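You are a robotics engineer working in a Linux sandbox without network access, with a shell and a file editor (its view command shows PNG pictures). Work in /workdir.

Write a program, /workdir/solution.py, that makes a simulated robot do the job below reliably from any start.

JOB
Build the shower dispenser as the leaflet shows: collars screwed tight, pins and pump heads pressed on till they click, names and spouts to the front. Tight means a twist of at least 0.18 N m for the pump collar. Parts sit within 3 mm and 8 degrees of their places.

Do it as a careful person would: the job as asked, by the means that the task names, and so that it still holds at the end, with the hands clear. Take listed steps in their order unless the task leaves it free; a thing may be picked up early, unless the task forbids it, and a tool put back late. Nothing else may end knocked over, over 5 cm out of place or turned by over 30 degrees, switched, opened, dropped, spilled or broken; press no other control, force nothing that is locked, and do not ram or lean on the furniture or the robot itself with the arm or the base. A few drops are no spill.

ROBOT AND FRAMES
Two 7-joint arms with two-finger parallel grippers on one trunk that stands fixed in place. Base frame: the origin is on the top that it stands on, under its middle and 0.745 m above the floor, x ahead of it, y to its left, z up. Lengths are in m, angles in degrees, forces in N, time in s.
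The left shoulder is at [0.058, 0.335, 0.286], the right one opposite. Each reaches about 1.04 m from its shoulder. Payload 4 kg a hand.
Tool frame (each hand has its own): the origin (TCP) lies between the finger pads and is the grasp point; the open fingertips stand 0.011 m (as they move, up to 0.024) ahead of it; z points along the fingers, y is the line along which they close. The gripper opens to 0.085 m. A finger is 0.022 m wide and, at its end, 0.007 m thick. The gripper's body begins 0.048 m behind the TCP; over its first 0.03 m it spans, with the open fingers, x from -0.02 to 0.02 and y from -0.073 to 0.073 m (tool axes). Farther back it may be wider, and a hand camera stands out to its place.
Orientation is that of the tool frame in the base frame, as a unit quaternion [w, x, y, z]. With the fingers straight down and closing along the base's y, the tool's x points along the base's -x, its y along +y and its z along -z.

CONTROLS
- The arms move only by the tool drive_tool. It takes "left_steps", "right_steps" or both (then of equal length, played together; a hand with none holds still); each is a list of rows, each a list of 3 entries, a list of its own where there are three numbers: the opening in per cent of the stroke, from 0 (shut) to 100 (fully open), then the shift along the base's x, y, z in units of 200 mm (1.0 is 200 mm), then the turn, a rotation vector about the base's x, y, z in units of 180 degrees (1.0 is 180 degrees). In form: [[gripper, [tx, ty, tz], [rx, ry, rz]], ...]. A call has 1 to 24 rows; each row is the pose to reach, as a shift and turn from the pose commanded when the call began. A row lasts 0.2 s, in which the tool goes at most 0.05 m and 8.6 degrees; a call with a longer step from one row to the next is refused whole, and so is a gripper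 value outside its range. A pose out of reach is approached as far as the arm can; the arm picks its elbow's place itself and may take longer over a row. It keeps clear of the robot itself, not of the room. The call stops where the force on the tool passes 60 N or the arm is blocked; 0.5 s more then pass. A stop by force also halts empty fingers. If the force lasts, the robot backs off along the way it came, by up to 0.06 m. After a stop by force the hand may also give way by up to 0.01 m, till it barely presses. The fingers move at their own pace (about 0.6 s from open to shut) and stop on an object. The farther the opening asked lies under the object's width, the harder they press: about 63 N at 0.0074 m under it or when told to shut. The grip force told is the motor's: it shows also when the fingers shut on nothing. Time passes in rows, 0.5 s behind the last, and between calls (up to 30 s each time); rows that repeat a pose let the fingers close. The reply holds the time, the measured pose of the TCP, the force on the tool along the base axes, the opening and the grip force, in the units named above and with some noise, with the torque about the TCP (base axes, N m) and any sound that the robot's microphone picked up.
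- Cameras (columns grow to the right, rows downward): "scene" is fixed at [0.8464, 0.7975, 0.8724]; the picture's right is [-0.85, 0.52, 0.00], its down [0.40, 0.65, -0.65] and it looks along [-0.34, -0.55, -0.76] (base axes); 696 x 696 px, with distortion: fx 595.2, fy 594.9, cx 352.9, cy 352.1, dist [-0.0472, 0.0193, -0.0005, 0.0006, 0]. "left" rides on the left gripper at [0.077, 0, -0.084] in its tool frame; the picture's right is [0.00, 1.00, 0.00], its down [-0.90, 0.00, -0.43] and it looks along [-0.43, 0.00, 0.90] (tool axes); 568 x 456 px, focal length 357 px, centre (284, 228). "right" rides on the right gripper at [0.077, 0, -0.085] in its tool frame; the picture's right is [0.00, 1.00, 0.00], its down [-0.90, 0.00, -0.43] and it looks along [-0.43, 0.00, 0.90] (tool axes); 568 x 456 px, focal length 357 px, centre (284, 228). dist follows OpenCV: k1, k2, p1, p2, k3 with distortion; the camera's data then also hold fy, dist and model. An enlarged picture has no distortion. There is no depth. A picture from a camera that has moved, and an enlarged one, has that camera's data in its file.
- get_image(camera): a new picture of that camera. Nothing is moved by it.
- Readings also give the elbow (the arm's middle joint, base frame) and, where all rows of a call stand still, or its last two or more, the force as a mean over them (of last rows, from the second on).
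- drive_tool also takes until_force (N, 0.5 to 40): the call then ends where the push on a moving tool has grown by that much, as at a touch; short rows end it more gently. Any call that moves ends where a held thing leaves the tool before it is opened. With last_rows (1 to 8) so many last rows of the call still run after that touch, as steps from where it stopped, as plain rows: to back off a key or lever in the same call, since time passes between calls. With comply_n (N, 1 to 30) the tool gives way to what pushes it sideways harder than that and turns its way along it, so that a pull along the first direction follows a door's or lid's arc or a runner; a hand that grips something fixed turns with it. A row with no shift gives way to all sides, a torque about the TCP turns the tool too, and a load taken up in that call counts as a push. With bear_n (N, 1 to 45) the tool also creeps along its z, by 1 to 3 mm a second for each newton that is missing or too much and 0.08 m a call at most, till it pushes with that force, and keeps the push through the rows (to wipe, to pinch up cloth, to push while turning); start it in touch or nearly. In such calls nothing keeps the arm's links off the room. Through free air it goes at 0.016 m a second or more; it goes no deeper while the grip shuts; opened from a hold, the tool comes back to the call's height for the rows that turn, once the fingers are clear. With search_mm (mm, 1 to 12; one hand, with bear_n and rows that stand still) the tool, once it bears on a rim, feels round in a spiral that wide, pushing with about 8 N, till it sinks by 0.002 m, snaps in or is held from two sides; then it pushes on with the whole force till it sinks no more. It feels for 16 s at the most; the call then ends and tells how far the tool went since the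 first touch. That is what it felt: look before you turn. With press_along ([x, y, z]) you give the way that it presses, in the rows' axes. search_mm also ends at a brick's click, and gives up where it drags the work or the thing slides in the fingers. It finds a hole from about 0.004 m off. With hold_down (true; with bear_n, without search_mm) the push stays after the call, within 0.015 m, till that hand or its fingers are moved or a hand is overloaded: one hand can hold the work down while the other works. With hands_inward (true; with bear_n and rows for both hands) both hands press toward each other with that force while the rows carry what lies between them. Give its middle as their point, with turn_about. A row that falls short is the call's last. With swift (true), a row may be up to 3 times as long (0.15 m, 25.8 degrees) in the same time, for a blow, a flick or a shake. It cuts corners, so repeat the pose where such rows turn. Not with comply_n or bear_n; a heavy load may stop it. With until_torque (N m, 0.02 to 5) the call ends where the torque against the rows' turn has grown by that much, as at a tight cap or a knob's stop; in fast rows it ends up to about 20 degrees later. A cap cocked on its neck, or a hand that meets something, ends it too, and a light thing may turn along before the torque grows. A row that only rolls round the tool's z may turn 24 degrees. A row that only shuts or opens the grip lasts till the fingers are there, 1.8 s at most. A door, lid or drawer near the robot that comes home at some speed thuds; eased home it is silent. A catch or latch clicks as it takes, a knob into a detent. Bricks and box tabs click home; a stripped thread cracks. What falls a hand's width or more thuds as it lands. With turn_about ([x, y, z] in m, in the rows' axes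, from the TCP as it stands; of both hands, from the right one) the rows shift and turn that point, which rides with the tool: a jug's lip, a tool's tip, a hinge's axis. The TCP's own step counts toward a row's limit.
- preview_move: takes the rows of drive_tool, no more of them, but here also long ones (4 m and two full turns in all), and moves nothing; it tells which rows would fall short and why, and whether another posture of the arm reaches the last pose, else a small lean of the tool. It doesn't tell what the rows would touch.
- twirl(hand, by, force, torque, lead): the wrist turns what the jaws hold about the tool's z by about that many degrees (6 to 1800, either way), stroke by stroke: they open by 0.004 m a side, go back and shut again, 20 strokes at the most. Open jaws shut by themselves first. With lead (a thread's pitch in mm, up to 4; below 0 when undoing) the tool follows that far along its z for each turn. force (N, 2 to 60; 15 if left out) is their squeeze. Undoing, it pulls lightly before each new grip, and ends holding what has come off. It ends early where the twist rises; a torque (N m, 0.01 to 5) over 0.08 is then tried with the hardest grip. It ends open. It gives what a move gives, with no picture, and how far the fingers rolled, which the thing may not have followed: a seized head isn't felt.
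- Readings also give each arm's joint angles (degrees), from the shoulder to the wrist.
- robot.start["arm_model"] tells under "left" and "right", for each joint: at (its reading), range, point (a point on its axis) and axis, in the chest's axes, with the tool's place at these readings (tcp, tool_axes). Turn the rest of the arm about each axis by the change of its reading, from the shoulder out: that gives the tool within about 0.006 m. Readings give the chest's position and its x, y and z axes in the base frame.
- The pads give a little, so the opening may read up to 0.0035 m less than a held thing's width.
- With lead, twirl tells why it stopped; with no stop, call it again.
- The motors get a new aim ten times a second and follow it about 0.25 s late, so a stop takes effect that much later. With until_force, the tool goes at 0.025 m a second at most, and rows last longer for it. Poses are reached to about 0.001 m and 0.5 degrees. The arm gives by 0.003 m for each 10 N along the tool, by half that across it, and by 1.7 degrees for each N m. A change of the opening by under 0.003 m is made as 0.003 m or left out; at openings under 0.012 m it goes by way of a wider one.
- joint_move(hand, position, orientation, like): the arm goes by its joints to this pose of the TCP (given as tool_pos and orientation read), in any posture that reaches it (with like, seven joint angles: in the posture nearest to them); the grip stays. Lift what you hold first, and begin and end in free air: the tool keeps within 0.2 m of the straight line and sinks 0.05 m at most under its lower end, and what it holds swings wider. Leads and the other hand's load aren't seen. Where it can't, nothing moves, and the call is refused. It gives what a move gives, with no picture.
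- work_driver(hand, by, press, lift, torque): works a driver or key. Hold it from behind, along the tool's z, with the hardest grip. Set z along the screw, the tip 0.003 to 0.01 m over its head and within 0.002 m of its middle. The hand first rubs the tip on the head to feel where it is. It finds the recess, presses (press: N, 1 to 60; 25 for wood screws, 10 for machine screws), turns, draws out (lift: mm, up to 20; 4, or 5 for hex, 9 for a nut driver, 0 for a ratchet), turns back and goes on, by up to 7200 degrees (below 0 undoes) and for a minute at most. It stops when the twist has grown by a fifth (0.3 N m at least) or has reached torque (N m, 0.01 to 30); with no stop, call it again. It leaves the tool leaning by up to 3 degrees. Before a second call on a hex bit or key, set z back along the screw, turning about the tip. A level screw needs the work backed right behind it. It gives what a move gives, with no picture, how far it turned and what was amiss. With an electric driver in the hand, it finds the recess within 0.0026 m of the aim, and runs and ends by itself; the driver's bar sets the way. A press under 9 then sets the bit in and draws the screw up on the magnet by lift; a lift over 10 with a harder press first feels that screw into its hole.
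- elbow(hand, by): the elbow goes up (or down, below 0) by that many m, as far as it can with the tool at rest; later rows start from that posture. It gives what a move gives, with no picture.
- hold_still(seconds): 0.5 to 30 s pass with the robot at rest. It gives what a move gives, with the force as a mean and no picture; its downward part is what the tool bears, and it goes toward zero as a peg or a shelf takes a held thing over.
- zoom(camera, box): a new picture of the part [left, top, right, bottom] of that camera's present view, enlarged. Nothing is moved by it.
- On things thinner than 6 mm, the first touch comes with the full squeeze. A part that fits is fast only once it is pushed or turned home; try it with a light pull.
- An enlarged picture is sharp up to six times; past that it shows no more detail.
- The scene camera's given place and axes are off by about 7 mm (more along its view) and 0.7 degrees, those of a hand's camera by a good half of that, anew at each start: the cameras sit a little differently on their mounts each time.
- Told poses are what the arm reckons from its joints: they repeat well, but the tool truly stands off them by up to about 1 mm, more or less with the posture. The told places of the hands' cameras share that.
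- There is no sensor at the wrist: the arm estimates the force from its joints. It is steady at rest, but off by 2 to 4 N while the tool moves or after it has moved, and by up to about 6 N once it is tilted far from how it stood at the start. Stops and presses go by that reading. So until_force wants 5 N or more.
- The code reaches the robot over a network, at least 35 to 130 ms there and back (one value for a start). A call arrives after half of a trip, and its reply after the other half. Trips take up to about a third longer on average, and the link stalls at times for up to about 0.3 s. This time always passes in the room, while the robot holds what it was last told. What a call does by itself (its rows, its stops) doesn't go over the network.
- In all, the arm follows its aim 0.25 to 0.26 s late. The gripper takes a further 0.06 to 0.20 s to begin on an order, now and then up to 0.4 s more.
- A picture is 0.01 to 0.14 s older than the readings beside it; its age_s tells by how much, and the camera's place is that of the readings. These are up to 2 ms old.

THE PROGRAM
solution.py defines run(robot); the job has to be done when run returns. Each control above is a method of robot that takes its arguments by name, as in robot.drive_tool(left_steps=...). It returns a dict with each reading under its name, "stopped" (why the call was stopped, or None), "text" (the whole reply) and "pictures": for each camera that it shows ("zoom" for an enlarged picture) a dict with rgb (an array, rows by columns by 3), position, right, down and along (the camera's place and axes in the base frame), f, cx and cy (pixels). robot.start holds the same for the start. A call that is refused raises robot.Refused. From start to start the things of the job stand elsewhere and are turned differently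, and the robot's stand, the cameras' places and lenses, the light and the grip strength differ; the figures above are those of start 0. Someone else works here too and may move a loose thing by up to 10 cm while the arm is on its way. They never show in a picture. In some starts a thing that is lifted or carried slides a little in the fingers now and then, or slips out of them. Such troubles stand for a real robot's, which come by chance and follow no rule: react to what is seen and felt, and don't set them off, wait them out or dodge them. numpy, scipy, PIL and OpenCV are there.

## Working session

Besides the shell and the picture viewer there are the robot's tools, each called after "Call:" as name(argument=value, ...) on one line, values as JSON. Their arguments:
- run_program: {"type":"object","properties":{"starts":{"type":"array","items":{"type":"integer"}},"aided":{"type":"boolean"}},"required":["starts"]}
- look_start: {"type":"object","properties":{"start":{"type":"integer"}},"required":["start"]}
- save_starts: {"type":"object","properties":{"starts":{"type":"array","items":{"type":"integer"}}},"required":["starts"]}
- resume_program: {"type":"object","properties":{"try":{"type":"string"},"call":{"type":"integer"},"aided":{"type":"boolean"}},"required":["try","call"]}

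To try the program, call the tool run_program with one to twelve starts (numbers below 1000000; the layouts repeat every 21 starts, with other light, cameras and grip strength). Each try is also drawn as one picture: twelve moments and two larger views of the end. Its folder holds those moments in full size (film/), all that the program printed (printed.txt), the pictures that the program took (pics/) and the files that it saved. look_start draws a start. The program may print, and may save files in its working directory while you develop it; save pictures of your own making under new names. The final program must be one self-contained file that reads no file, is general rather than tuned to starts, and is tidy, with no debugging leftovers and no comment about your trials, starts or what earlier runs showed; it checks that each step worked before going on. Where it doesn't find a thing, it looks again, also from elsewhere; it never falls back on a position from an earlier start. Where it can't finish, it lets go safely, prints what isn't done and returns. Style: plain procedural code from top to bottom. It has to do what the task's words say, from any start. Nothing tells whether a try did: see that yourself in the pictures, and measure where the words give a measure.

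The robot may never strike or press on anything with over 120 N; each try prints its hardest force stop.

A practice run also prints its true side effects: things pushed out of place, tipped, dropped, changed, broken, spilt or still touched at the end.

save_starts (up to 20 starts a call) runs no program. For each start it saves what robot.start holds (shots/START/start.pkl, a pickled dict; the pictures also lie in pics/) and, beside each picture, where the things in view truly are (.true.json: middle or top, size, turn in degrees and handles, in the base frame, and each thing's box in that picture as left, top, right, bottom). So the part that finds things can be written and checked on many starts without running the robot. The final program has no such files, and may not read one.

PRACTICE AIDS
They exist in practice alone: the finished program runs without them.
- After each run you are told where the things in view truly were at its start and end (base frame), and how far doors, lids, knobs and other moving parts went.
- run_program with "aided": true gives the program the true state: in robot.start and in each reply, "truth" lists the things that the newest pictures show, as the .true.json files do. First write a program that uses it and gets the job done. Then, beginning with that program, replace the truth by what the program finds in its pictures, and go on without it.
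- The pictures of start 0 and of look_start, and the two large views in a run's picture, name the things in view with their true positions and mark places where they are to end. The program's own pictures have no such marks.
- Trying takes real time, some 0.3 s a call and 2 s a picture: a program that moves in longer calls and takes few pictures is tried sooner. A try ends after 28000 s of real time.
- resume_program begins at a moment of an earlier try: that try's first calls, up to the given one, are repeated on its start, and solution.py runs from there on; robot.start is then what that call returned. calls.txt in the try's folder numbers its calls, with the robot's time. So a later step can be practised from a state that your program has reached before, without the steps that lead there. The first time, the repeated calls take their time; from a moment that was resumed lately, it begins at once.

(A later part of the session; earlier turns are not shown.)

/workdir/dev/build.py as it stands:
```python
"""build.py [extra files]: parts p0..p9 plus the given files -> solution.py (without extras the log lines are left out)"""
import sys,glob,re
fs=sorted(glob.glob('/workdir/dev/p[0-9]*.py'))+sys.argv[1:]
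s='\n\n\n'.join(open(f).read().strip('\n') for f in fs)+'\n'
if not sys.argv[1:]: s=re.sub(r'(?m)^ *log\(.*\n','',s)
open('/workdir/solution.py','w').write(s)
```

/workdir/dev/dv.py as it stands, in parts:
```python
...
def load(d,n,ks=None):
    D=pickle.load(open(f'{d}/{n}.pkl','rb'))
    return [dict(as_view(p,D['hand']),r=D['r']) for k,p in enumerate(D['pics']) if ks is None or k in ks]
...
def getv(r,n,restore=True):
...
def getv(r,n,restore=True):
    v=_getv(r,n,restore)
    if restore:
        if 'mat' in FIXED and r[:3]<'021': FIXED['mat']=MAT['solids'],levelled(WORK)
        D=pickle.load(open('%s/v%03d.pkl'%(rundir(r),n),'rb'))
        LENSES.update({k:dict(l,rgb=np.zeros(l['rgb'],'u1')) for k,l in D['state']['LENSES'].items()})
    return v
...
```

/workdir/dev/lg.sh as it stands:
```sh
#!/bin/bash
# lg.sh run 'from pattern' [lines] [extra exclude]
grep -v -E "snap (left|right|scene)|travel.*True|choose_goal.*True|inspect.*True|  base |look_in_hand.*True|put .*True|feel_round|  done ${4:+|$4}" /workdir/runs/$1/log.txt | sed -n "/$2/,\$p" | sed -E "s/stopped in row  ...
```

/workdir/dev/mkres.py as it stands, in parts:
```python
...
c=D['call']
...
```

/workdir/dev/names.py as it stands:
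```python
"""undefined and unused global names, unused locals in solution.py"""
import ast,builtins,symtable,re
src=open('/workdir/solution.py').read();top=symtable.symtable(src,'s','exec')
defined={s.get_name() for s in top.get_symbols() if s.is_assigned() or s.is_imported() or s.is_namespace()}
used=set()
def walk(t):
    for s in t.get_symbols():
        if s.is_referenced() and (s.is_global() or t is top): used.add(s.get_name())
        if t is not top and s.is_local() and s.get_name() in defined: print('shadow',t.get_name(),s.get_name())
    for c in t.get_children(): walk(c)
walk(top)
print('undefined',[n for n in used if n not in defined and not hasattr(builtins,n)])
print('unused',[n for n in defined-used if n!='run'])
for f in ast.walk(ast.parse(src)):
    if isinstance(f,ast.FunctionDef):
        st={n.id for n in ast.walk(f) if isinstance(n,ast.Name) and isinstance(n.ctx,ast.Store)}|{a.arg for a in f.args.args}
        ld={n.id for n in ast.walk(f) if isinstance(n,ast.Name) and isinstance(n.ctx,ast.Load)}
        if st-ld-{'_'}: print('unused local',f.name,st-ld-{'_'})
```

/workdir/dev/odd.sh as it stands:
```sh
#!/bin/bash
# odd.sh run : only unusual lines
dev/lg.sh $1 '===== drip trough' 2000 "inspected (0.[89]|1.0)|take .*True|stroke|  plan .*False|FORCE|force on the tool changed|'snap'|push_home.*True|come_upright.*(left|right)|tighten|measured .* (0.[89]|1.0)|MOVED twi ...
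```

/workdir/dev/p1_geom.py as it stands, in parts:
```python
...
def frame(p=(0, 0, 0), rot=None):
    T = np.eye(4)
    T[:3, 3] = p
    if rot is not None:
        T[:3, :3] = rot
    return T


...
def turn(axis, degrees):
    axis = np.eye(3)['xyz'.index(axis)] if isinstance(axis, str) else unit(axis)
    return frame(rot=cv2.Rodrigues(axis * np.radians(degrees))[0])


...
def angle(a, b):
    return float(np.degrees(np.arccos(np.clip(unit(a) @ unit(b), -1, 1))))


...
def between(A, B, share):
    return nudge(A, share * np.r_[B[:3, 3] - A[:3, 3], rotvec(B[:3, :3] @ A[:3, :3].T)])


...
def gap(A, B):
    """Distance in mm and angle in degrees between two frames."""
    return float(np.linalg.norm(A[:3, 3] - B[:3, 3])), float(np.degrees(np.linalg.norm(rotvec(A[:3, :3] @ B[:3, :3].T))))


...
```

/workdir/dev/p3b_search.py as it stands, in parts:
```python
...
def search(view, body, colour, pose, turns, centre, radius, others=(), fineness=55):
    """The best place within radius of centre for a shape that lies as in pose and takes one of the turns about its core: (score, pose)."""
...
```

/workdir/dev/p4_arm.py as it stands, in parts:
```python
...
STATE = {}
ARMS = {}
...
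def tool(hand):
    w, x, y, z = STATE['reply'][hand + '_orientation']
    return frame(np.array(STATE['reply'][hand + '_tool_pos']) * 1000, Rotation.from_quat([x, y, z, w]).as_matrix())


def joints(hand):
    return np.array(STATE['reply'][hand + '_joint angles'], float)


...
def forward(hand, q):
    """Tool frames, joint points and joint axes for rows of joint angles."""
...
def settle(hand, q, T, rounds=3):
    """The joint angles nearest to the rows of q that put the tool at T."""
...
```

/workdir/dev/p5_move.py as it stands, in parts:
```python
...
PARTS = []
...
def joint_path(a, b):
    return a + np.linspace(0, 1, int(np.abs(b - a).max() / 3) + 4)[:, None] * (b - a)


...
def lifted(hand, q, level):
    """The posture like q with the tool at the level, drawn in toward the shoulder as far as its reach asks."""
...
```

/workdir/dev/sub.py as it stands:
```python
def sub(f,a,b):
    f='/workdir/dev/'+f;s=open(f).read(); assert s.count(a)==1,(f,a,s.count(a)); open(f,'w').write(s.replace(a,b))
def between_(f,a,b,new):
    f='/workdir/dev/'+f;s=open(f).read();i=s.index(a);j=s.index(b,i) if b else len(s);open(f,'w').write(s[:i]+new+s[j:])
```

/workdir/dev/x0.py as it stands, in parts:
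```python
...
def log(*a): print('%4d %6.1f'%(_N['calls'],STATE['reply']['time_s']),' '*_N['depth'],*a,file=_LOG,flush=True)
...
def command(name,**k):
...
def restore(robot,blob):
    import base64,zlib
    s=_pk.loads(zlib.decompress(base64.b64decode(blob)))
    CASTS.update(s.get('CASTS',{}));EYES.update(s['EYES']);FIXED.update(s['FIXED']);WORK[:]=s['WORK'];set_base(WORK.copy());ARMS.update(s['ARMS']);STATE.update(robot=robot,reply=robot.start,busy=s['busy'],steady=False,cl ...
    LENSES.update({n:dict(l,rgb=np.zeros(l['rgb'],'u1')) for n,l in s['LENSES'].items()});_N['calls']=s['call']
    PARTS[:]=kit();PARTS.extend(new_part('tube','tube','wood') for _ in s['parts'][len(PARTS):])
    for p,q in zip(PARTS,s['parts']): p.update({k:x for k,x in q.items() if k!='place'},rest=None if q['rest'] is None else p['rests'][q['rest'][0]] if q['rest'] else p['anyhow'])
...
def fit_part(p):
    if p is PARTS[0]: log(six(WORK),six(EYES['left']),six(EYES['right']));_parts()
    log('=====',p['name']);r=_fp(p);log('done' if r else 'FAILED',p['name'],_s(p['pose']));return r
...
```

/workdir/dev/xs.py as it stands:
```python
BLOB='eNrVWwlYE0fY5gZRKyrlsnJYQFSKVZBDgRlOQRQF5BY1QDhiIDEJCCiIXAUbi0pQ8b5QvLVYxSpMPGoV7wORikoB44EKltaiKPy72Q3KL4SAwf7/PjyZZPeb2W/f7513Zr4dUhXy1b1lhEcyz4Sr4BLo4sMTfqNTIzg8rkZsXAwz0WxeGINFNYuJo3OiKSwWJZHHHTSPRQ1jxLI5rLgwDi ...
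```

```bash
cd /workdir && cat > /tmp/t.py <<'EOF'
exec(open('/workdir/dev/dv.py').read())
rows=pickle.load(open('/tmp/jm.pkl','rb'))
def level_path(hand,a,b,n=21):
    ks=np.linspace(0,1,n);qs=a+ks[:,None]*(b-a);Ts=forward(hand,qs)[0]
    u0,u1=Ts[0][2,:3],Ts[-1][2,:3];tot=angle(u0,u1);out=[];dev=0
    for k,q,T in zip(ks,qs,Ts):
        u=turn(np.cross(u0,u1),k*tot)[:3,:3]@u0 if tot>0.05 else u0
        w=T[:3,:3]@u;d=angle(w,[0,0,1]);dev=max(dev,d)
        U=frame(T[:3,3],turn(np.cross(w,[0,0,1]),d)[:3,:3]@T[:3,:3]) if d>0.01 else T
        for s in (.25,.5,.75,1): q=settle(hand,np.atleast_2d(q),between(T,U,s),3)[0]
        out.append(q)
    return np.array(out),dev
last=None;out=[]
for x in rows:
    if x['force']<10 or x['skip']>1: continue
    if x['run']!=last: getv(x['run'],12);last=x['run']
    if x['stopped']:
        P_,dev=level_path(x['hand'],x['q0'],x['q1'],101);i=np.abs(P_-x['end']).max(1).argmin()
        print(x['run'],x['call'],'dev %.0f'%dev,i,P_[i].round(1),x['end'],gap(forward(x['hand'],P_[i])[0][0],forward(x['hand'],x['end'])[0][0]));continue
    Ts=forward(x['hand'],x['q0']+np.linspace(0,1,9)[:,None]*(x['q1']-x['q0']))[0]
    if max(angle(T[2,:3],Ts[0][2,:3]) for T in Ts)<3: continue
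    P_,dev=level_path(x['hand'],x['q0'],x['q1'])
    out.append((dev,x['dt']-0.75-x['dq']*.05,(np.abs(np.diff(P_,axis=0)).max(1).sum()-x['dq'])*.05,x['run'],x['call']))
for o in sorted(out,reverse=True)[:50]: print('dev %.0f extra %.1f predicted %.1f %s %d'%o)
EOF
python /tmp/t.py
```

```text
023_start23 113 dev 0 20 [  58.    42.8    0.9   80.8   -0.7   56.4 -102.2] [  57.3   42.5    1.8   81.5   -0.9   56.  -101.4] (14.428365929721224, 0.7933081654477334)
023_start23 171 dev 0 75 [48.1 36.1 -0.4 86.3 -0.  57.6 86.8] [45.8 35.5 -2.9 87.6  1.6 56.7 86.1] (7.834838473911784, 0.30988289974659083)
023_start23 434 dev 0 96 [76.8 39.2 -0.1 88.6  1.1 52.6 51.8] [75.9 39.2 -2.6 88.5  3.1 52.6 53.4] (5.283052085612933, 3.859206575655222)
024_start55 563 dev 0 41 [ 12.5  37.6   1.1  58.5  -0.6  84.  -91.8] [ 12.2  37.8   0.4  58.1  -0.7  84.  -92.2] (4.0896198957094905, 0.551590840099607)
024_start55 629 dev 45 72 [ 18.5  21.5   3.7 107.1 -49.6  48.4 101.6] [ 16.2  21.3   0.1 108.9 -50.6  44.8 100.3] (4.848386914784867, 2.8483299193018485)
024_start58 160 dev 0 77 [ 47.9  42.1   0.2  74.3  -0.   63.4 -92.8] [ 48.   42.2   0.2  74.   -0.1  63.4 -92.8] (2.986910860524345, 0.2887190828693102)
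024_start58 512 dev 1 87 [ 57.4  43.4  -0.7  89.1  18.4  38.5 120. ] [ 54.6  44.6  -3.1  86.7  21.3  39.9 118.4] (18.99881993418957, 1.149590151883301)
dev 45 extra 1.6 predicted 1.6 023_start23 456
dev 45 extra 1.3 predicted 1.3 023_start22 167
dev 45 extra 0.3 predicted 0.2 023_start27 291
dev 45 extra 0.2 predicted 0.2 023_start41 297
dev 41 extra 1.7 predicted 1.9 023_start35 233
dev 19 extra 1.9 predicted 2.0 024_start43 267
dev 19 extra 1.8 predicted 1.9 023_start22 413
dev 18 extra 1.4 predicted 1.6 024_start42 261
dev 18 extra 0.1 predicted 0.0 023_start22 214
dev 18 extra 1.1 predicted 1.1 024_start55 596
dev 16 extra 0.0 predicted 0.0 023_start22 215
dev 15 extra 2.6 predicted 2.3 023_start40 513
dev 14 extra -0.0 predicted 0.0 024_start55 260
dev 14 extra 1.1 predicted 0.0 024_start47 225
dev 13 extra 0.1 predicted 7.5 023_start40 542
dev 13 extra 0.1 predicted 0.0 024_start55 261
dev 13 extra 0.6 predicted 0.5 024_start45 487
dev 13 extra 0.1 predicted 0.8 024_start45 512
dev 13 extra -0.0 predicted 0.0 023_start29 783
dev 12 extra -0.1 predicted 0.0 023_start29 784
dev 12 extra 0.1 predicted 0.5 023_start28 489
dev 11 extra -0.2 predicted 0.7 024_start57 472
dev 11 extra -0.1 predicted 0.8 023_start24 425
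dev 11 extra 0.1 predicted 0.0 023_start23 249
dev 11 extra 0.0 predicted 0.7 024_start46 496
dev 9 extra -0.0 predicted 5.3 024_start58 564
dev 9 extra 2.5 predicted 2.3 024_start43 266
dev 9 extra 2.6 predicted 2.3 023_start22 412
dev 9 extra -0.0 predicted 0.0 024_start58 236
dev 8 extra 0.1 predicted 0.4 023_start28 591
dev 8 extra 0.1 predicted 0.4 024_start59 445
dev 8 extra 0.0 predicted 0.1 023_start40 543
dev 8 extra 0.1 predicted 0.1 024_start55 469
dev 8 extra 0.1 predicted 0.3 024_start43 453
dev 8 extra 0.4 predicted 0.4 023_start24 400
dev 8 extra 0.1 predicted 0.1 024_start58 565
dev 7 extra 1.7 predicted 1.4 024_start42 260
dev 7 extra 0.3 predicted 0.3 023_start28 463
dev 7 extra 0.4 predicted 0.5 023_start28 568
dev 7 extra 0.8 predicted 1.0 024_start55 682
dev 7 extra 0.1 predicted -0.0 023_start23 208
dev 7 extra 0.3 predicted 0.2 023_start39 327
dev 7 extra 0.3 predicted 0.3 024_start57 445
dev 7 extra -0.0 predicted 0.0 024_start43 428
dev 7 extra 0.7 predicted 0.2 023_start32 508
dev 7 extra 0.1 predicted 0.2 024_start44 497
dev 6 extra 0.2 predicted 0.0 024_start46 289
dev 6 extra 0.1 predicted 0.0 024_start44 288
dev 6 extra 0.1 predicted 0.0 024_start46 288
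dev 6 extra 0.2 predicted 0.0 024_start44 287
```

```bash
cd /workdir && python - <<'EOF'
exec(open('/workdir/dev/sub.py').read())
between_('p5_move.py','def swing(','    x, y, z, w = Rotation','''def sway(poses):
    """By how many degrees the tool's tilt strays on a path from an even change between its ends."""
    ups, shares = poses[:, 2, :3], np.linspace(0, 1, len(poses))[:, None]
    arc = np.radians(angle(ups[0], ups[-1]) + 0.1)
    return max(map(angle, ups, np.sin(arc - shares * arc) * ups[0] + np.sin(shares * arc) * ups[-1]))


def swing(hand, q, halvings=2):
    """Go by the joints to the posture q. Gives why it was stopped, or None.

    It goes in halves where the whole way is refused, or where the arm would choose a way of its own:
    if the way bows or sinks much, or sways a load.
    """
    poses = forward(hand, joint_path(joints(hand), q))[0]
    T, places, middle = poses[-1], poses[:, :3, 3], (q + joints(hand)) / 2
    bow = np.linalg.norm(places - np.linspace(places[0], places[-1], len(places)), axis=1).max()
    loaded = STATE['reply'][hand + '_gripper_force'] > 5
    if bow > 140 or places[:, 2].min() < places[[0, -1], 2].min() - 30 or loaded and sway(poses) > 4:
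        return swing(hand, middle, halvings) or swing(hand, q, halvings)
''')
EOF
cat dev/mkres.py dev/x2.py; head -c 200 dev/xs.py; cat dev/x3.py
```

```text
"""mkres.py run view -> dev/xs.py with the state at the hold_still before that view; prints the call to resume at"""
exec(open('/workdir/dev/dv.py').read())
import base64,zlib,json
r,k=sys.argv[1],int(sys.argv[2]);D=pickle.load(open('%s/v%03d.pkl'%(rundir(r),k),'rb'));s=D['state']
if 'LENSES' not in s:
    s['LENSES']={}
    for n in('scene','left','right'):
        p=json.load(open('%s/pics/000_%s.json'%(rundir(r),n)));p['rgb']=np.array(Image.open('%s/pics/000_%s.png'%(rundir(r),n)))[...,:3]
        l=as_view(p,n);s['LENSES'][n]=dict(l,rgb=l['rgb'].shape,soft=None)
calls=[l.split() for l in open(rundir(r)+'/calls.txt')];calls={int(c[0]):c[3] for c in calls if c[0].isdigit()}
c=D['call']
while calls[c]=='zoom': c-=1
s['call']=c;print('resume at',r,c,calls[c])
open('/workdir/dev/xs.py','w').write('BLOB=%r\n'%base64.b64encode(zlib.compress(pickle.dumps(s),9)).decode())
def tail(): log(' | '.join(l for l in STATE['reply']['text'].split('\n') if not l.startswith(('left_','right_','chest','time_s'))))
def run(robot):
    restore(robot,BLOB);h='left'
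    part=P('pump of the green');leg=dict(hand=h,across=12,goal=min(goals_at(part,WORK@part['place']),key=lambda g:gap(g['pose'],tool(h)@part['grip'])[1]))
    put(part,leg);measure(part,h)
    for c in('orange','blue'):
        part=P('pump of the '+c);leg=come_over(part);take(part,leg);put(part,leg);measure(part,h)
    part=P('collar of the green');leg=come_over(part);take(part,leg)
    T=leg['goal']['pose']@inverse(part['grip']);travel(h,raised(T,76),part);err=sight_place(part,h);T=err@leg['goal']['pose']@inverse(part['grip'])
    log(_s(T),_s(part['grip']))
    glide(h,raised(T,52),12);glide(h,raised(T,0),4,until_force=7);feel(h)
    drive(h,[ARMS[h]['aim']]*2,bear_n=8,search_mm=3);feel(h);tail()
    ARMS[h]['aim']=tool(h);snap(h,around(part['body'],WORK@part['place'],20))
    for k in range(6):
        r=command('twirl',hand=h,by=360,force=15,torque=0.25,lead=3);feel(h);tail();ARMS[h]['aim']=tool(h)
        snap(h,around(part['body'],WORK@part['place'],20))
        if r['stopped']: break
    ARMS[h]['opening']=width(h);back_off(h);part['grip']=None;put_down(part,None,WORK@part['place']);measure(part,h)
    part=P('head of the green');leg=come_over(part);take(part,leg)
    T=leg['goal']['pose']@inverse(part['grip']);travel(h,raised(T,45),part);err=sight_place(part,h);T=err@leg['goal']['pose']@inverse(part['grip'])
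    log(_s(T),_s(part['grip']))
    glide(h,raised(T,16),12);feel(h)
    for z in list(range(12,-35,-2)):
        s=glide(h,raised(T,z),3);feel(h,z)
        if s or STATE['reply'][h+'_ft_force'][2]>45 or STATE['reply'].get('heard'): break
    glide(h,tool(h));feel(h)
    let_go(h,26);part['grip']=None;put_down(part,None,WORK@part['place']);measure(part,h)
    park(h);snap('scene',around(BASE,WORK,30))
BLOB='eNrVWwlYE0fY5gZRKyrlsnJYQFSKVZBDgRlOQRQF5BY1QDhiIDEJCCiIXAUbi0pQ8b5QvLVYxSpMPGoV7wORikoB44EKltaiKPy72Q3KL4SAwf7/PjyZZPeb2W/f7513Zr4dUhXy1b1lhEcyz4Sr4BLo4sMTfqNTIzg8rkZsXAwz0WxeGINFNYuJo3OiKSwWJZ# dev only: injected drops
import random as _rd
_DROP=dict(trough=.3,grid=.3,plate=.33,bottle=.3,bar=.35,pin=.4,pump=.33,collar=.33,head=.4)
_tried=set();_swing=swing;_glide=glide
def _fate(phase):
    p=next((p for p in PARTS if p['grip'] is not None),None)
    if p is None or p['name'] in _tried: return None
    rd=_rd.Random(str(_N['seed'])+p['name'])
    if rd.random()>_DROP[p['kind']] or rd.choice(['swing']*5+['lift']*2+['down1']*2+['down2'])!=phase: return None
    _tried.add(p['name']);return p,rd.random(),phase
def _drop(hand,p,u,phase):
    o=ARMS[hand]['opening'];log('INJECT',p['name'],phase,'u%.2f'%u,_s(tool(hand)@p['grip']))
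    set_opening(hand,width(hand)+3.5);set_opening(hand,o)
    return 'dropped'
def swing(hand,q,halvings=2):
    f=_fate('swing')
    if not f: return _swing(hand,q,halvings)
    j=joints(hand);_swing(hand,j+(.04+.9*f[1])*(q-j));return _drop(hand,*f)
def glide(hand,T,pace=35.0,**k):
    f=_fate({25:'lift',5:'down1',4:'down2'}.get(pace))
    if not f: return _glide(hand,T,pace,**k)
    _glide(hand,between(ARMS[hand]['aim'],T,f[1]),pace,**k);return _drop(hand,*f)
def due(part): return part is _N.get('due')
def _run(robot):
    _N['seed']=round(robot.start['pictures']['scene']['f']*1000)+_SALT
    if not get_ready(robot): print('not ready');return
    for part in list(PARTS):
        _N['due']=part
        if not part['done'] and (part['onto'] is None or part['onto']['done']) and (part['kind']!='head' or P('collar'+part['name'][4:])['done']):
            try: part['done']=fit_part(part)
            except Exception: log(_tb.format_exc());print('CRASH',part['name']);break
    print('Not done:',[p['name'] for p in PARTS if not p['done']])
_SALT=1
```

```bash
cd /workdir && python - <<'EOF'
exec(open('/workdir/dev/sub.py').read())
between_('p5_move.py','def sway(','def lifted(','''def stages(hand, a, b):
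    """Postures that part the way from a to b so that the arm keeps to it: it would not where a way bows, sinks or sways a load."""
    poses = forward(hand, joint_path(a, b))[0]
    places, ups, shares = poses[:, :3, 3], poses[:, 2, :3], np.linspace(0, 1, len(poses))[:, None]
    bow = np.linalg.norm(places - places[0] - shares * (places[-1] - places[0]), axis=1).max()
    arc = np.radians(angle(ups[0], ups[-1]) + 0.1)
    sway = max(map(angle, ups, np.sin(arc - shares * arc) * ups[0] + np.sin(shares * arc) * ups[-1]))
    if bow > 140 or places[:, 2].min() < places[[0, -1], 2].min() - 30 or sway > 4 and STATE['reply'][hand + '_gripper_force'] > 5:
        return stages(hand, a, (a + b) / 2) + stages(hand, (a + b) / 2, b)
    return [b]


def swing(hand, goal, halvings=2):
    """Go by the joints to the posture goal, in halves where the way is refused. Gives why it was stopped, or None."""
    for q in stages(hand, joints(hand), goal):
        T = forward(hand, q)[0][0]
        x, y, z, w = Rotation.from_matrix(T[:3, :3]).as_quat()
        try:
            stopped = command('joint_move', hand=hand, position=(T[:3, 3] / 1000).tolist(), orientation=[w, x, y, z], like=q.tolist())['stopped']
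            ARMS[hand]['aim'] = tool(hand) if stopped else T
            STATE['bumps'] += 'blocked' in str(stopped)
        except STATE['robot'].Refused:
            stopped = (swing(hand, (q + joints(hand)) / 2, halvings - 1) or swing(hand, q, halvings - 1)) if halvings else 'refused'
        if stopped:
            return stopped
    return None


''')
EOF
cat > dev/x4.py <<'EOF'
def run(robot):
    restore(robot,BLOB)
    for part in PARTS:
        if not part['done']:
            part['done']=fit_part(part)
            if not part['done'] or part['kind']==_UNTIL: break
    print('Not done:',[p['name'] for p in PARTS if not p['done']])
_UNTIL='collar'
EOF
python dev/mkres.py 024_start55 175 && python dev/build.py dev/x0.py dev/xs.py dev/x4.py && python dev/names.py | tail -3
cat > /tmp/t.py <<'EOF'
exec(open('/workdir/dev/dv.py').read())
rows=pickle.load(open('/tmp/jm.pkl','rb'));last=None;import collections;c=collections.Counter()
for x in rows:
    if x['run']!=last: getv(x['run'],12);last=x['run']
    STATE['reply'][x['hand']+'_gripper_force']=x['force'];c[len(stages(x['hand'],x['q0'],x['q1']))]+=1
print(c)
EOF
python /tmp/t.py
```

```text
resume at 024_start55 623 drive_tool
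undefined []
unused ['P', 'feel', '_sys']
unused local _track {'w'}
Counter({1: 1460, 2: 60, 4: 11, 3: 2})
```

Call:
resume_program(try="024_start55", call=623, aided=true)

```text
start 55: the program ran to its end; ended at 1016 s after 93 calls; force stops 0; side effects: none; picture: runs/025_start55/film.png
truly, at the start (base frame, m): refill bottle middle [0.25, -0.104, 0.064], turned 45.0 degrees; name plate middle [0.337, -0.307, 0.027], turned 45.0 degrees; dosing pump middle [0.555, 0.202, 0.078], turned 45.0 degrees; refill bottle middle [0.044, -0.172, 0.022], turned -108.0 degrees; name plate middle [0.453, -0.191, 0.027], turned 45.0 degrees; dosing pump middle [0.613, 0.26, 0.078], turned 45.0 degrees; refill bottle middle [0.308, -0.046, 0.064], turned 45.0 degrees; name plate middle [0.395, -0.249, 0.027], turned 45.0 degrees; dosing pump middle [0.671, 0.317, 0.078], turned 45.0 degrees; locking bar middle [0.566, -0.057, 0.025], turned 45.0 degrees; drip trough middle [0.296, -0.154, 0.02], turned 45.0 degrees; drip grid middle [0.348, -0.206, 0.023], turned 45.0 degrees; pump collar middle [0.601, 0.156, 0.022], turned 45.0 degrees; pump head middle [0.653, 0.098, 0.021], turned -46.0 degrees; pump collar middle [0.659, 0.214, 0.022], turned 45.0 degrees; pump head middle [0.715, 0.158, 0.021], turned 45.0 degrees
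truly, at the end (base frame, m): refill bottle middle [0.412, 0.009, 0.07], turned 46.0 degrees; name plate middle [0.433, -0.012, 0.039], turned 44.0 degrees; dosing pump middle [0.457, 0.053, 0.091], turned 45.0 degrees; refill bottle middle [0.456, 0.053, 0.07], turned 44.0 degrees; name plate middle [0.477, 0.032, 0.039], turned 45.0 degrees; dosing pump middle [0.413, 0.009, 0.09], turned 19.0 degrees; refill bottle middle [0.501, 0.097, 0.07], turned 45.0 degrees; name plate middle [0.521, 0.075, 0.039], turned 45.0 degrees; dosing pump middle [0.501, 0.097, 0.091], turned -137.0 degrees; locking bar middle [0.457, 0.053, 0.104], turned 45.0 degrees; drip trough middle [0.499, 0.011, 0.026], turned 45.0 degrees; drip grid middle [0.5, 0.01, 0.032], turned 45.0 degrees; pump collar middle [0.601, 0.156, 0.022], turned 45.0 degrees; pump head middle [0.653, 0.097, 0.021], turned -46.0 degrees; pump collar middle [0.412, 0.009, 0.117], turned 34.0 degrees; pump head middle [0.715, 0.158, 0.021], turned 45.0 degrees
Not done: ['collar of the orange bottle', 'collar of the blue bottle', 'head of the green bottle', 'head of the orange bottle', 'head of the blue bottle']
```

```bash
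cd /workdir; for s in 42 43 44 45 46 47 54 57 58 59; do echo "#### $s"; dev/odd.sh 024_start$s 22 | grep -v "^ *[0-9]* [0-9.]* =====" | sed -E 's/^ *[0-9]+ //' | cut -c1-125; done
```

```text
#### 42
118.9 last look 0.94 0.57 (0.70, 0.10)
141.4 ## drive_tool {'stopped': 'SANK, 'the left tool went since the first touch': [-0.00, 0.00, 0.0]} [1.4, 2.8, 0.9] 0.00 4
159.3 last look 0.76 0.75 (0.80, 0.23)
192.7 last look 0.99 1.0 (0.23, 0.45)
224.8 last look 1.0 1.0 (0.41, 0.18)
254.5 last look 0.99 1.0 (0.53, 0.55)
288.0 last look 0.92 1.0 (0.35, 0.13)
335.9 last look 0.95 1.0 (0.39, 0.27)
389.8 last look 0.98 1.0 (0.37, 0.20)
424.1 last look 0.96 0.65 (0.38, 0.25)
461.5 review collar orange bottle 0.74 (0.83, 3.08)
465.5 last look 0.99 1.0 (0.34, 0.07)
#### 43
116.2 last look 1.0 0.66 (0.34, 0.01)
150.0 last look 0.95 0.81 (0.15, 0.14)
190.2 last look 0.99 1.0 (0.67, 0.68)
207.1 ## drive_tool {'stopped': 'SANK, 'the right tool went since the first touch': [-0.00, 0.00, -0.01]} [2.8, 0.5, 1.7] 0.0
235.3 last look 0.99 1.0 (0.20, 0.13)
270.5 last look 1.0 1.0 (0.24, 0.21)
305.2 last look 0.95 1.0 (0.55, 0.20)
355.1 last look 0.83 1.0 (0.74, 0.40)
413.1 last look 0.98 1.0 (0.38, 0.08)
451.5 last look 0.96 0.70 (0.49, 0.22)
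483.8 last look 0.99 1.0 (0.21, 0.12)
#### 44
118.5 last look 0.99 0.66 (0.44, 0.13)
153.7 last look 0.94 0.91 (0.50, 0.22)
176.7 ## drive_tool {'stopped': 'SANK, 'the left tool went since the first touch': [0.00, 0.00, -0.00]} [0.5, 0.0, 1.5] 0.03 
196.0 last look 0.99 1.0 (0.20, 0.29)
229.7 last look 0.99 1.0 (0.32, 0.25)
260.8 last look 0.99 1.0 (0.25, 0.25)
295.1 last look 0.92 1.0 (0.29, 0.18)
319.7 plan orange bottle ('left', '4.7', 60.0, 'W[ -10.3 -413.2 19.4 -180. 0.1 111.1]', 'W[ 46.4 -184.7 31.4 180. 0. 60. ]', 
337.7 plan orange bottle ('left', '4.7', 60.0, 'W[ -10.9 -412.6 19.4 -179.9 0.1 111.2]', 'W[ 46.4 -184.7 31.4 180. 0. 60. ]',
341.5 last look 1.0 0.71 (0.53, 0.36)
379.2 examined 0.95 0.95 way1 W[ 55. -169.1 21.7 -164.1 89.9 75.5]
385.1 last look 0.95 1.0 (0.49, 0.14)
410.8 ## drive_tool {'stopped': 'SANK, 'the left tool went since the first touch': [0.00, 0.00, -0.02]} [0.6, 0.5, 1.4] 0.04 
434.2 last look 0.96 1.0 (0.88, 0.22)
#### 45
254.8 TRUTH unknown pump collar [ 30. 257. 10.] 90.0 0 off 66
261.4 last look 0.96 0.47 (0.13, 0.19)
293.9 last look 0.93 0.77 (0.51, 0.38)
333.6 last look 1.0 1.0 (0.13, 0.25)
365.5 ## drive_tool {'the right tool went since the first touch': [-0.00, 0.00, 0.00]} [-1.1, -3.3, 6.1] 0.00 41.2
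392.4 last look 1.0 1.0 (0.36, 0.19)
413.8 ## drive_tool {'stopped': 'SANK, 'the left tool went since the first touch': [-0.00, 0.00, 0.00]} [0.0, -0.4, -0.1] 0.0
434.1 last look 1.0 1.0 (0.14, 0.19)
468.1 last look 0.95 1.0 (0.33, 0.17)
518.1 last look 0.95 1.0 (0.16, 0.19)
531.4 MOVED joint_move refill bottle [ 48. -321. 139.] -> [ -0. 0. 232.] tilt 44 1 yaw -47.0 0.0 in tool [2. 1. 2.] dist 31
564.3 last look 0.95 1.0 (0.55, 0.16)
598.5 last look 0.89 0.65 (0.37, 0.17)
#### 46
117.6 last look 1.0 0.75 (0.57, 0.13)
152.2 last look 0.91 0.90 (0.36, 0.12)
186.0 last look 0.99 1.0 (0.42, 0.19)
219.6 last look 0.99 1.0 (0.34, 0.18)
251.4 last look 0.99 1.0 (0.38, 0.22)
285.0 last look 0.99 1.0 (0.34, 0.27)
309.4 plan orange bottle ('left', '3.8', 60.0, 'W[ -71.9 -459.8 19.9 180. 0.1 87.7]', 'W[ 34.5 -216.5 31.7 179.9 0.1 60. ]', 
328.6 plan orange bottle ('left', '3.8', 60.0, 'W[ -73.7 -459.2 20. 180. 0.1 87.9]', 'W[ 34.5 -216.5 31.7 179.9 0.1 60. ]', '
332.4 last look 1.0 1.0 (0.06, 0.10)
367.1 examined 0.93 0.93 way1 W[ 60.7 -171. 21.9 48.5 89.9 -71.5]
372.7 last look 0.95 1.0 (0.48, 0.18)
413.6 last look 0.97 1.0 (0.35, 0.13)
449.1 last look 0.96 0.82 (0.30, 0.48)
#### 47
118.2 last look 1.0 0.68 (0.48, 0.37)
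153.8 last look 0.94 0.78 (0.37, 0.11)
188.6 last look 0.99 1.0 (0.24, 0.22)
222.8 last look 1.0 1.0 (0.31, 0.09)
255.1 last look 1.0 1.0 (0.14, 0.14)
278.1 plan green bottle ('left', '3.9', 60.0, 'W[ -99.4 -478.3 21.4 179.9 -0.1 -109.3]', 'W[ 58.9 -324. 32.8 180. 0.2 60. ]',
299.4 plan green bottle ('left', '3.8', 60.0, 'W[-100.3 -476.1 21. 179.9 -0.1 -109.3]', 'W[ 58.9 -324. 32.8 180. 0.2 60. ]', 
303.2 last look 0.92 1.0 (0.66, 0.37)
335.8 examined 0.93 0.95 way1 W[ 73.9 -297.7 22.4 -17.9 89.9 -138.2]
341.2 last look 0.95 1.0 (0.47, 0.21)
383.1 last look 0.99 1.0 (0.32, 0.38)
418.9 last look 0.95 1.0 (0.49, 0.42)
454.4 last look 0.94 0.72 (0.50, 0.16)
#### 54
113.5 last look 0.99 0.72 (0.26, 0.06)
145.7 last look 0.98 1.0 (0.39, 0.25)
152.5 MOVED drive_tool drip grid [ 107. -259. 35.] -> [ 108. -259. 66.] tilt 0 1 yaw 45.0 45.0 in tool [1. 1. 5.] dist 30
178.0 last look 1.0 1.0 (0.18, 0.12)
209.1 last look 0.99 1.0 (0.12, 0.05)
239.2 last look 1.0 1.0 (0.28, 0.07)
271.0 last look 0.94 1.0 (0.25, 0.16)
304.9 last look 0.98 1.0 (0.54, 0.12)
338.1 last look 0.96 1.0 (0.50, 0.18)
370.8 last look 0.96 0.72 (0.38, 0.23)
405.6 last look 0.99 1.0 (0.33, 0.25)
#### 57
111.1 last look 1.0 0.70 (0.35, 0.31)
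144.5 last look 0.95 1.0 (0.35, 0.06)
185.5 last look 0.99 1.0 (0.35, 0.60)
202.4 ## drive_tool {'stopped': 'SANK, 'the right tool went since the first touch': [-0.00, -0.00, -0.01]} [1.5, -0.9, 0.5] 0
228.5 last look 1.0 1.0 (0.06, 0.33)
245.8 ## drive_tool {'stopped': 'SANK, 'the left tool went since the first touch': [-0.00, 0.00, -0.01]} [-0.8, 1.4, 2.0] 0.0
266.0 last look 1.0 1.0 (0.34, 0.18)
301.2 last look 0.93 1.0 (0.77, 0.33)
333.7 last look 0.98 1.0 (0.36, 0.29)
367.9 last look 0.97 1.0 (0.52, 0.40)
400.9 last look 0.83 0.74 (0.48, 0.11)
431.5 last look 0.94 0.95 (0.26, 0.37)
#### 58
113.5 last look 0.99 0.67 (0.27, 0.02)
120.4 ## drive_tool {'stopped': 'LEFT} [-1.1, -2.3, 2.3] 0.0 33.0
120.4 MOVED drive_tool drip trough [ 34. -260. 33.] -> [ 66. -259. 8.] tilt 0 0 yaw 45.0 45.0 in tool [ 1. 33. 101.] dist 126
120.4 travel left W[ 80.9 11.8 73.9 180. 0. 90. ] drip trough -> False
120.4 put drip trough leg -> False
129.7 TRUTH unknown drip trough [ 66. -259. 8.] 45.0 0 off 99
129.7 find drip trough -> True cpu7.5
150.8 examined 0.94 0.95 way0 W[ 66.3 -257.7 -0.1 -0.1 -0. 180. ]
160.0 last look 0.99 0.47 (0.31, 0.32)
202.7 last look 0.96 0.92 (0.37, 0.23)
217.9 MOVED drive_tool drip grid [60. 0. 38.] -> [60. 0. 23.] tilt 0 0 yaw 45.0 45.0 in tool [ 0. -0. 2.] dist 26
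237.0 last look 1.0 1.0 (0.13, 0.22)
247.0 ## joint_move {'stopped': 'stopped (left hand): LEFT} [-1.2, -0.2, 1.3] 0.0 34.1
247.0 MOVED joint_move name plate [ 171. -338. 103.] -> [ 94. -140. 6.] tilt 0 89 yaw 45.0 40.0 in tool [-26. 3. 100.] dist 1
247.0 travel left W[ 30.1 -61.2 109.3 180. 0. 90. ] green name plate -> False
247.0 put green name plate leg -> False
255.5 TRUTH unknown name plate [ 94. -140. 6.] 40.0 89 off 85
255.5 find green name plate -> True cpu9.5
280.3 examined 0.81 0.93 way-1 W[ 79.1 -139.2 6.3 98. 80.9 93.4]
#### 59
118.6 last look 1.0 0.68 (0.30, 0.14)
151.2 last look 0.93 0.77 (0.37, 0.25)
190.0 last look 0.99 1.0 (0.23, 0.40)
206.6 ## drive_tool {'stopped': 'SANK, 'the right tool went since the first touch': [-0.00, -0.00, -0.00]} [-2.5, 0.6, 2.9] 0
234.2 last look 1.0 1.0 (0.38, 0.18)
269.1 last look 0.99 1.0 (0.25, 0.38)
302.7 last look 0.96 1.0 (0.82, 0.22)
335.1 last look 0.98 1.0 (0.35, 0.21)
368.0 last look 0.96 1.0 (0.38, 0.15)
400.8 last look 0.83 0.69 (0.19, 0.21)
431.3 last look 0.98 1.0 (0.35, 0.06)
```

```bash
cd /workdir && sed -i 's/|seek|survey"/|seek|survey|last look (0.[6-9]|1.0)|review .* 0.[67]"/' dev/odd.sh && cat > dev/sm.py <<'EOF'
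import sys,glob,re
for d in sorted(glob.glob('/workdir/runs/%s_*'%sys.argv[1])):
    L=open(d+'/log.txt').read().split('\n');cur='';ev=[]
    for l in L:
        m=re.search(r'===== (.*)',l)
        if m: cur=re.sub(r' of the| bottle$|name ','',m[1]).replace(' ','_') if 'of the' in m[1] else m[1].replace('name ','').replace(' ','_');continue
        c=l.split()[0] if l.strip() else ''
        if 'left the tool' in l: ev.append('SLIP:%s@%s'%(cur,c))
        elif 'passed its limit' in l: ev.append('F60:%s@%s'%(cur,c))
        elif 'blocked' in l: ev.append('BLOCK:%s@%s'%(cur,c))
        elif 'feel_round' in l: ev.append('feel:'+cur)
        elif 'REFUSED' in l: ev.append('ref')
        elif re.search(r' take .*False',l): ev.append('notake:%s@%s'%(cur,c))
        elif re.search(r' inspect .*False',l): ev.append('gone:%s@%s'%(cur,c))
        elif re.search(r' make_room',l): ev.append('room:%s@%s'%(cur,c))
        elif 'FAILED' in l: ev.append('FAILED:'+cur)
        elif re.search(r'MOVED joint_move',l):
            m=re.search(r'MOVED \w+ (.*?) \[.*dist (\d+)',l)
            if m[1].split()[-1] not in cur: ev.append('HIT?%s@%s'%(m[1].split()[-1],c))
    out=[]
    for e in ev:
        if out and out[-1][0]==e: out[-1][1]+=1
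        else: out.append([e,1])
    print(d.split('/')[-1],' '.join(e+('x%d'%n if n>1 else '') for e,n in out)[:600])
EOF
python dev/sm.py 023; python dev/sm.py 024
```

```text
023_start22 notake:drip_trough@137 F60:drip_trough@222 feel:drip_trough feel:collar_orange feel:collar_blue
023_start23 feel:drip_trough SLIP:drip_grid@113 SLIP:green_plate@171 ref SLIP:orange_bottle@434 SLIP:locking_bar@523 feel:second_pin feel:collar_green
023_start24 feel:blue_bottle ref feel:collar_orange notake:head_green@723 gone:head_green@735
023_start27 feel:drip_trough feel:collar_green
023_start28 refx2 feel:collar_blue
023_start29 SLIP:drip_grid@102 gone:green_bottle@279 gone:collar_orange@757
023_start31 feel:collar_green gone:collar_blue@636
023_start32 notake:collar_orange@691 gone:collar_orange@706
023_start35 feel:collar_orange feel:collar_blue
023_start39 feel:collar_orange gone:collar_blue@727 feel:collar_blue
023_start40 notake:drip_trough@163 refx2 feel:second_pin feel:collar_orange
023_start41 feel:collar_orange
024_start42 feel:drip_trough feel:collar_green feel:collar_orange feel:collar_blue
024_start43 feel:green_plate feel:collar_green
024_start44 feel:drip_grid feel:orange_bottle feel:collar_green
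024_start45 feel:green_plate feel:orange_plate refx2 gone:collar_blue@759 gone:collar_blue@783 feel:collar_blue
024_start46 notake:second_pin@440 gone:second_pin@452
024_start47 feel:collar_blue
024_start54 notake:second_pin@376 gone:second_pin@389 feel:collar_orange
024_start55 SLIP:pump_blue@563 ref SLIP:pump_blue@629 HIT?bottle@629 HIT?plate@629 HIT?bottle@629 HIT?plate@629 HIT?bottle@629 HIT?plate@629 HIT?bar@629 HIT?trough@629 HIT?grid@629 ref feel:collar_greenx64 FAILED:collar_green
024_start57 feel:green_plate feel:orange_plate notake:second_pin@384 notake:second_pin@395
024_start58 SLIP:drip_trough@71 SLIP:green_plate@160 ref SLIP:orange_plate@264 feel:orange_plate SLIP:second_pin@512 refx2 feel:second_pin
024_start59 feel:green_plate feel:collar_blue
```

```bash
cd /workdir && dev/lg.sh 024_start57 '===== second pin' 32 'recognise|travel' | sed -E 's/^ *[0-9]+ //' | cut -c1-135; echo; dev/lg.sh 024_start45 '===== collar of the blue' 30 'recognise|travel|stroke' | sed -E 's/^ *[0-9]+ //'| cut -c1-135; grep -E "^ *[0-9]+ +[0-9.]+ +collar of the .* W" runs/024_start45/log.txt | head -3
```

```text
456.1 ===== second pin
456.1 plan second pin ('left', '2.3', 31.0, 'W[186. 246.5 27.1 180. 0.5 -5.4]', 'W[ 30.8 -209.9 27.1 -179.8 0.2 -150. ]', '0.0', True) 
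473.2 inspected 0.87 way1 W[ 179.5 245.8 7.6 -170.3 89.7 -176.7]
473.2 plan second pin ('left', '2.3', 31.0, 'W[185.6 245.2 27.1 180. 0.3 -6.3]', 'W[ 30.8 -209.9 27.1 -179.8 0.2 -150. ]', '0.0', True)
476.8 last look 0.93 1.0 (0.41, 0.05)
478.4 ## drive_tool {'stopped': 'the force on the tool changed by as much as was asked; the commanded pose now li'} [-0.7, 2.0, 0.5] 0.
479.8 take second pin leg -> False
479.8 plan second pin ('left', '3.4', 31.0, 'W[ 185.6 245.2 27.1 -180. -0.3 173.7]', 'W[ 30.8 -209.9 27.1 179.8 -0.2 30. ]', '0.0', Tru
501.9 inspected 0.97 way1 W[180.9 245.7 7.6 -2.6 89. -9.1]
501.9 plan second pin ('left', '2.8', 31.0, 'W[ 186.5 245. 27.2 -180. 1. 173.5]', 'W[ 30.8 -209.9 27.1 179.8 -0.2 30. ]', '0.0', True)
505.4 last look 0.98 1.0 (0.42, 0.06)
507.0 ## drive_tool {'stopped': 'the force on the tool changed by as much as was asked; the commanded pose now li'} [-1.1, 0.8, 1.6] 0.
508.5 take second pin leg -> False
508.5 plan second pin ('left', '3.6', 48.5, 'W[176.9 246.1 26.2 179. 0. 83.5]', 'W[ 22.4 -214.8 26.1 179.8 0.2 120. ]', '0.0', True) cp
531.9 inspected 0.84 way1 W[180.3 245.1 7.6 1.5 89. -4.6]
536.6 examined 0.83 0.83 way1 W[180.3 245.1 7.6 9.8 89.3 3.6]
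544.8 plan second pin ('left', '3.5', 48.5, 'W[176.4 245.5 26.2 179.3 0. 83.8]', 'W[ 22.4 -214.8 26.1 179.8 0.2 120. ]', '0.0', True)
548.3 last look 0.79 1.0 (0.31, 0.22)
553.9 take second pin leg -> True
564.8 short -0.08
568.4 plan second pin ('left', '12.7', 31.0, 'W[ 42.2 -203.3 27. 179.8 29.8 29.9]', 'W[ -0. 80.6 114.2 180. -60. 90. ]', '6.5', False) 
580.3 inspected 0.90 way1 W[ 26.6 -212.8 7.5 -48.3 89.8 -17.7]
583.5 examined 0.87 0.87 way1 W[ 26.3 -212.8 7.5 -16.7 89.5 13.9]
585.3 plan second pin ('left', '12.5', 31.0, 'W[ 42.7 -203. 27.1 179.8 29.5 30.5]', 'W[ -0. 80.6 114.2 180. -60. 90. ]', '6.5', False) 
590.7 last look 0.95 1.0 (0.17, 0.47)
596.8 take second pin leg -> True
610.5 ## drive_tool {'stopped': 'the force on the tool changed by as much as was asked; the commanded pose now li'} [0.3, 2.4, -2.3] 0.
616.5 push_home left 14 -> False
616.5 short 3.24
622.8 measured W[ 0.2 101. 99.5 -1.6 0.2 0.1] 0.93
631.3 measured W[ 0.4 100.9 99.9 -1. 0.6 -0.1] 0.96
633.0 come_upright second pin 107.50 0 -> (left,W[ 0.6 101.2 131.2 -179.9 0. 89.9])

1123.5 ===== collar blue bottle
1123.5 plan collar blue bottle ('left', '15.0', 35.0, 'W[ -96.4 -675.9 22.8 140.7 -37.6 -1. ]', 'W[ 0. 84.4 114.9 180. 45. 90. ]', '4.0
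1134.8 inspected 0.17 way2 W[ -83.1 -695.9 3.4 174.8 89.4 -20.6]
1138.2 examined 0.09 0.35 way2 W[ -85. -696.5 3.4 178.6 87.6 -1.4]
1145.5 seek collar blue bottle left arr(15, 3) 0.72 True -> True cpu13.2
1145.5 inspect collar blue bottle left -> False cpu19.7
1145.5 plan collar blue bottle ('right', '10.8', 45.0, 'W[-185.6 -778.6 16. -179.9 26.9 73.7]', 'W[ 23.2 -213.3 29.1 -180. -29.9 30. ]'
1184.3 inspected 0.15 way-1 W[-189.3 -788.8 12.8 -178.9 33.2 -106.8]
1187.4 examined -0.00 0.25 way0 W[-199.7 -791.2 -10.8 -0.1 0.1 -2.4]
1194.1 seek collar blue bottle right arr(15, 3) 0.72 True -> False cpu11.5
1194.1 inspect collar blue bottle right -> False cpu17.3
1212.0 seek collar blue bottle scene arr(36, 3) 0.72 True -> True cpu27.8
1212.0 find collar blue bottle -> True cpu27.8
1212.0 plan collar blue bottle ('left', '3.9', 45.0, 'W[ 31.7 258.2 27.4 179.9 0.1 -30. ]', 'W[ 0. 62. 122.4 180. 0. -30. ]', '0.0', Fa
1247.2 inspected 0.87 way0 W[ 30. 256.4 -0. -0. 0.1 -0.3]
1251.1 examined 0.83 0.86 way-1 W[ 29.5 255.9 -0.4 -1.6 -0.8 -73.4]
1255.8 plan collar blue bottle ('left', '2.6', 45.0, 'W[ 30.2 256.4 27.4 179.9 0.1 -30. ]', 'W[ 0. 62. 122.4 180. 0. -30. ]', '0.0', Fa
1259.4 last look 0.90 1.0 (0.43, 0.48)
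1265.0 take collar blue bottle leg -> True
1273.9 ## drive_tool {'stopped': 'the force on the tool changed by as much as was asked; the commanded pose now l'} [-0.5, -1.2, 0.5] 0
1276.4 ## drive_tool {'stopped': 'SANK, 'the left tool went since the first touch': [-0.00, 0.00, -0.01]} [-0.4, -0.1, 1.8] 0.02 42.8
1276.4 short 6.90
1285.8 measured W[ 0.7 61.7 101.8 0.4 0.4 -0.4] 0.93
1287.3 come_upright collar blue bottle 108.70 42 -> (left,W[ 0.8 61.5 130.7 -180. 0. -30. ])
1380.0 tighten collar blue bottle -> None
1383.2 measured W[ 0.8 62.8 96. 0.2 1. 0.3] 0.85
1383.2 ===== head green bottle
1383.2 plan head green bottle ('left', '2.5', 42.0, 'W[ 89.9 339.5 26.9 179.9 0.1 29.3]', 'W[ 0. -62. 159.6 180. 0. 30. ]', '0.0', Fals
1389.9 inspected 0.96 way0 W[ 89.6 338.3 -0.7 -0.1 0.1 0.2]
1389.9 plan head green bottle ('left', '2.5', 42.0, 'W[ 89.6 338.4 26.9 179.9 0.1 30.2]', 'W[ 0. -62. 159.6 180. 0. 30. ]', '0.0', Fals
 137  242.7  collar of the green bottle W[ 31.6 341.7   0.    0.    0.    0. ] [0] False
 137  242.7  collar of the orange bottle W[ 14.1 193.5   0.    0.    0.    0. ] [0] False
 137  242.7  collar of the blue bottle W[ -83.3 -694.5    2.5   -0.    90.   152.5] [2] False
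```

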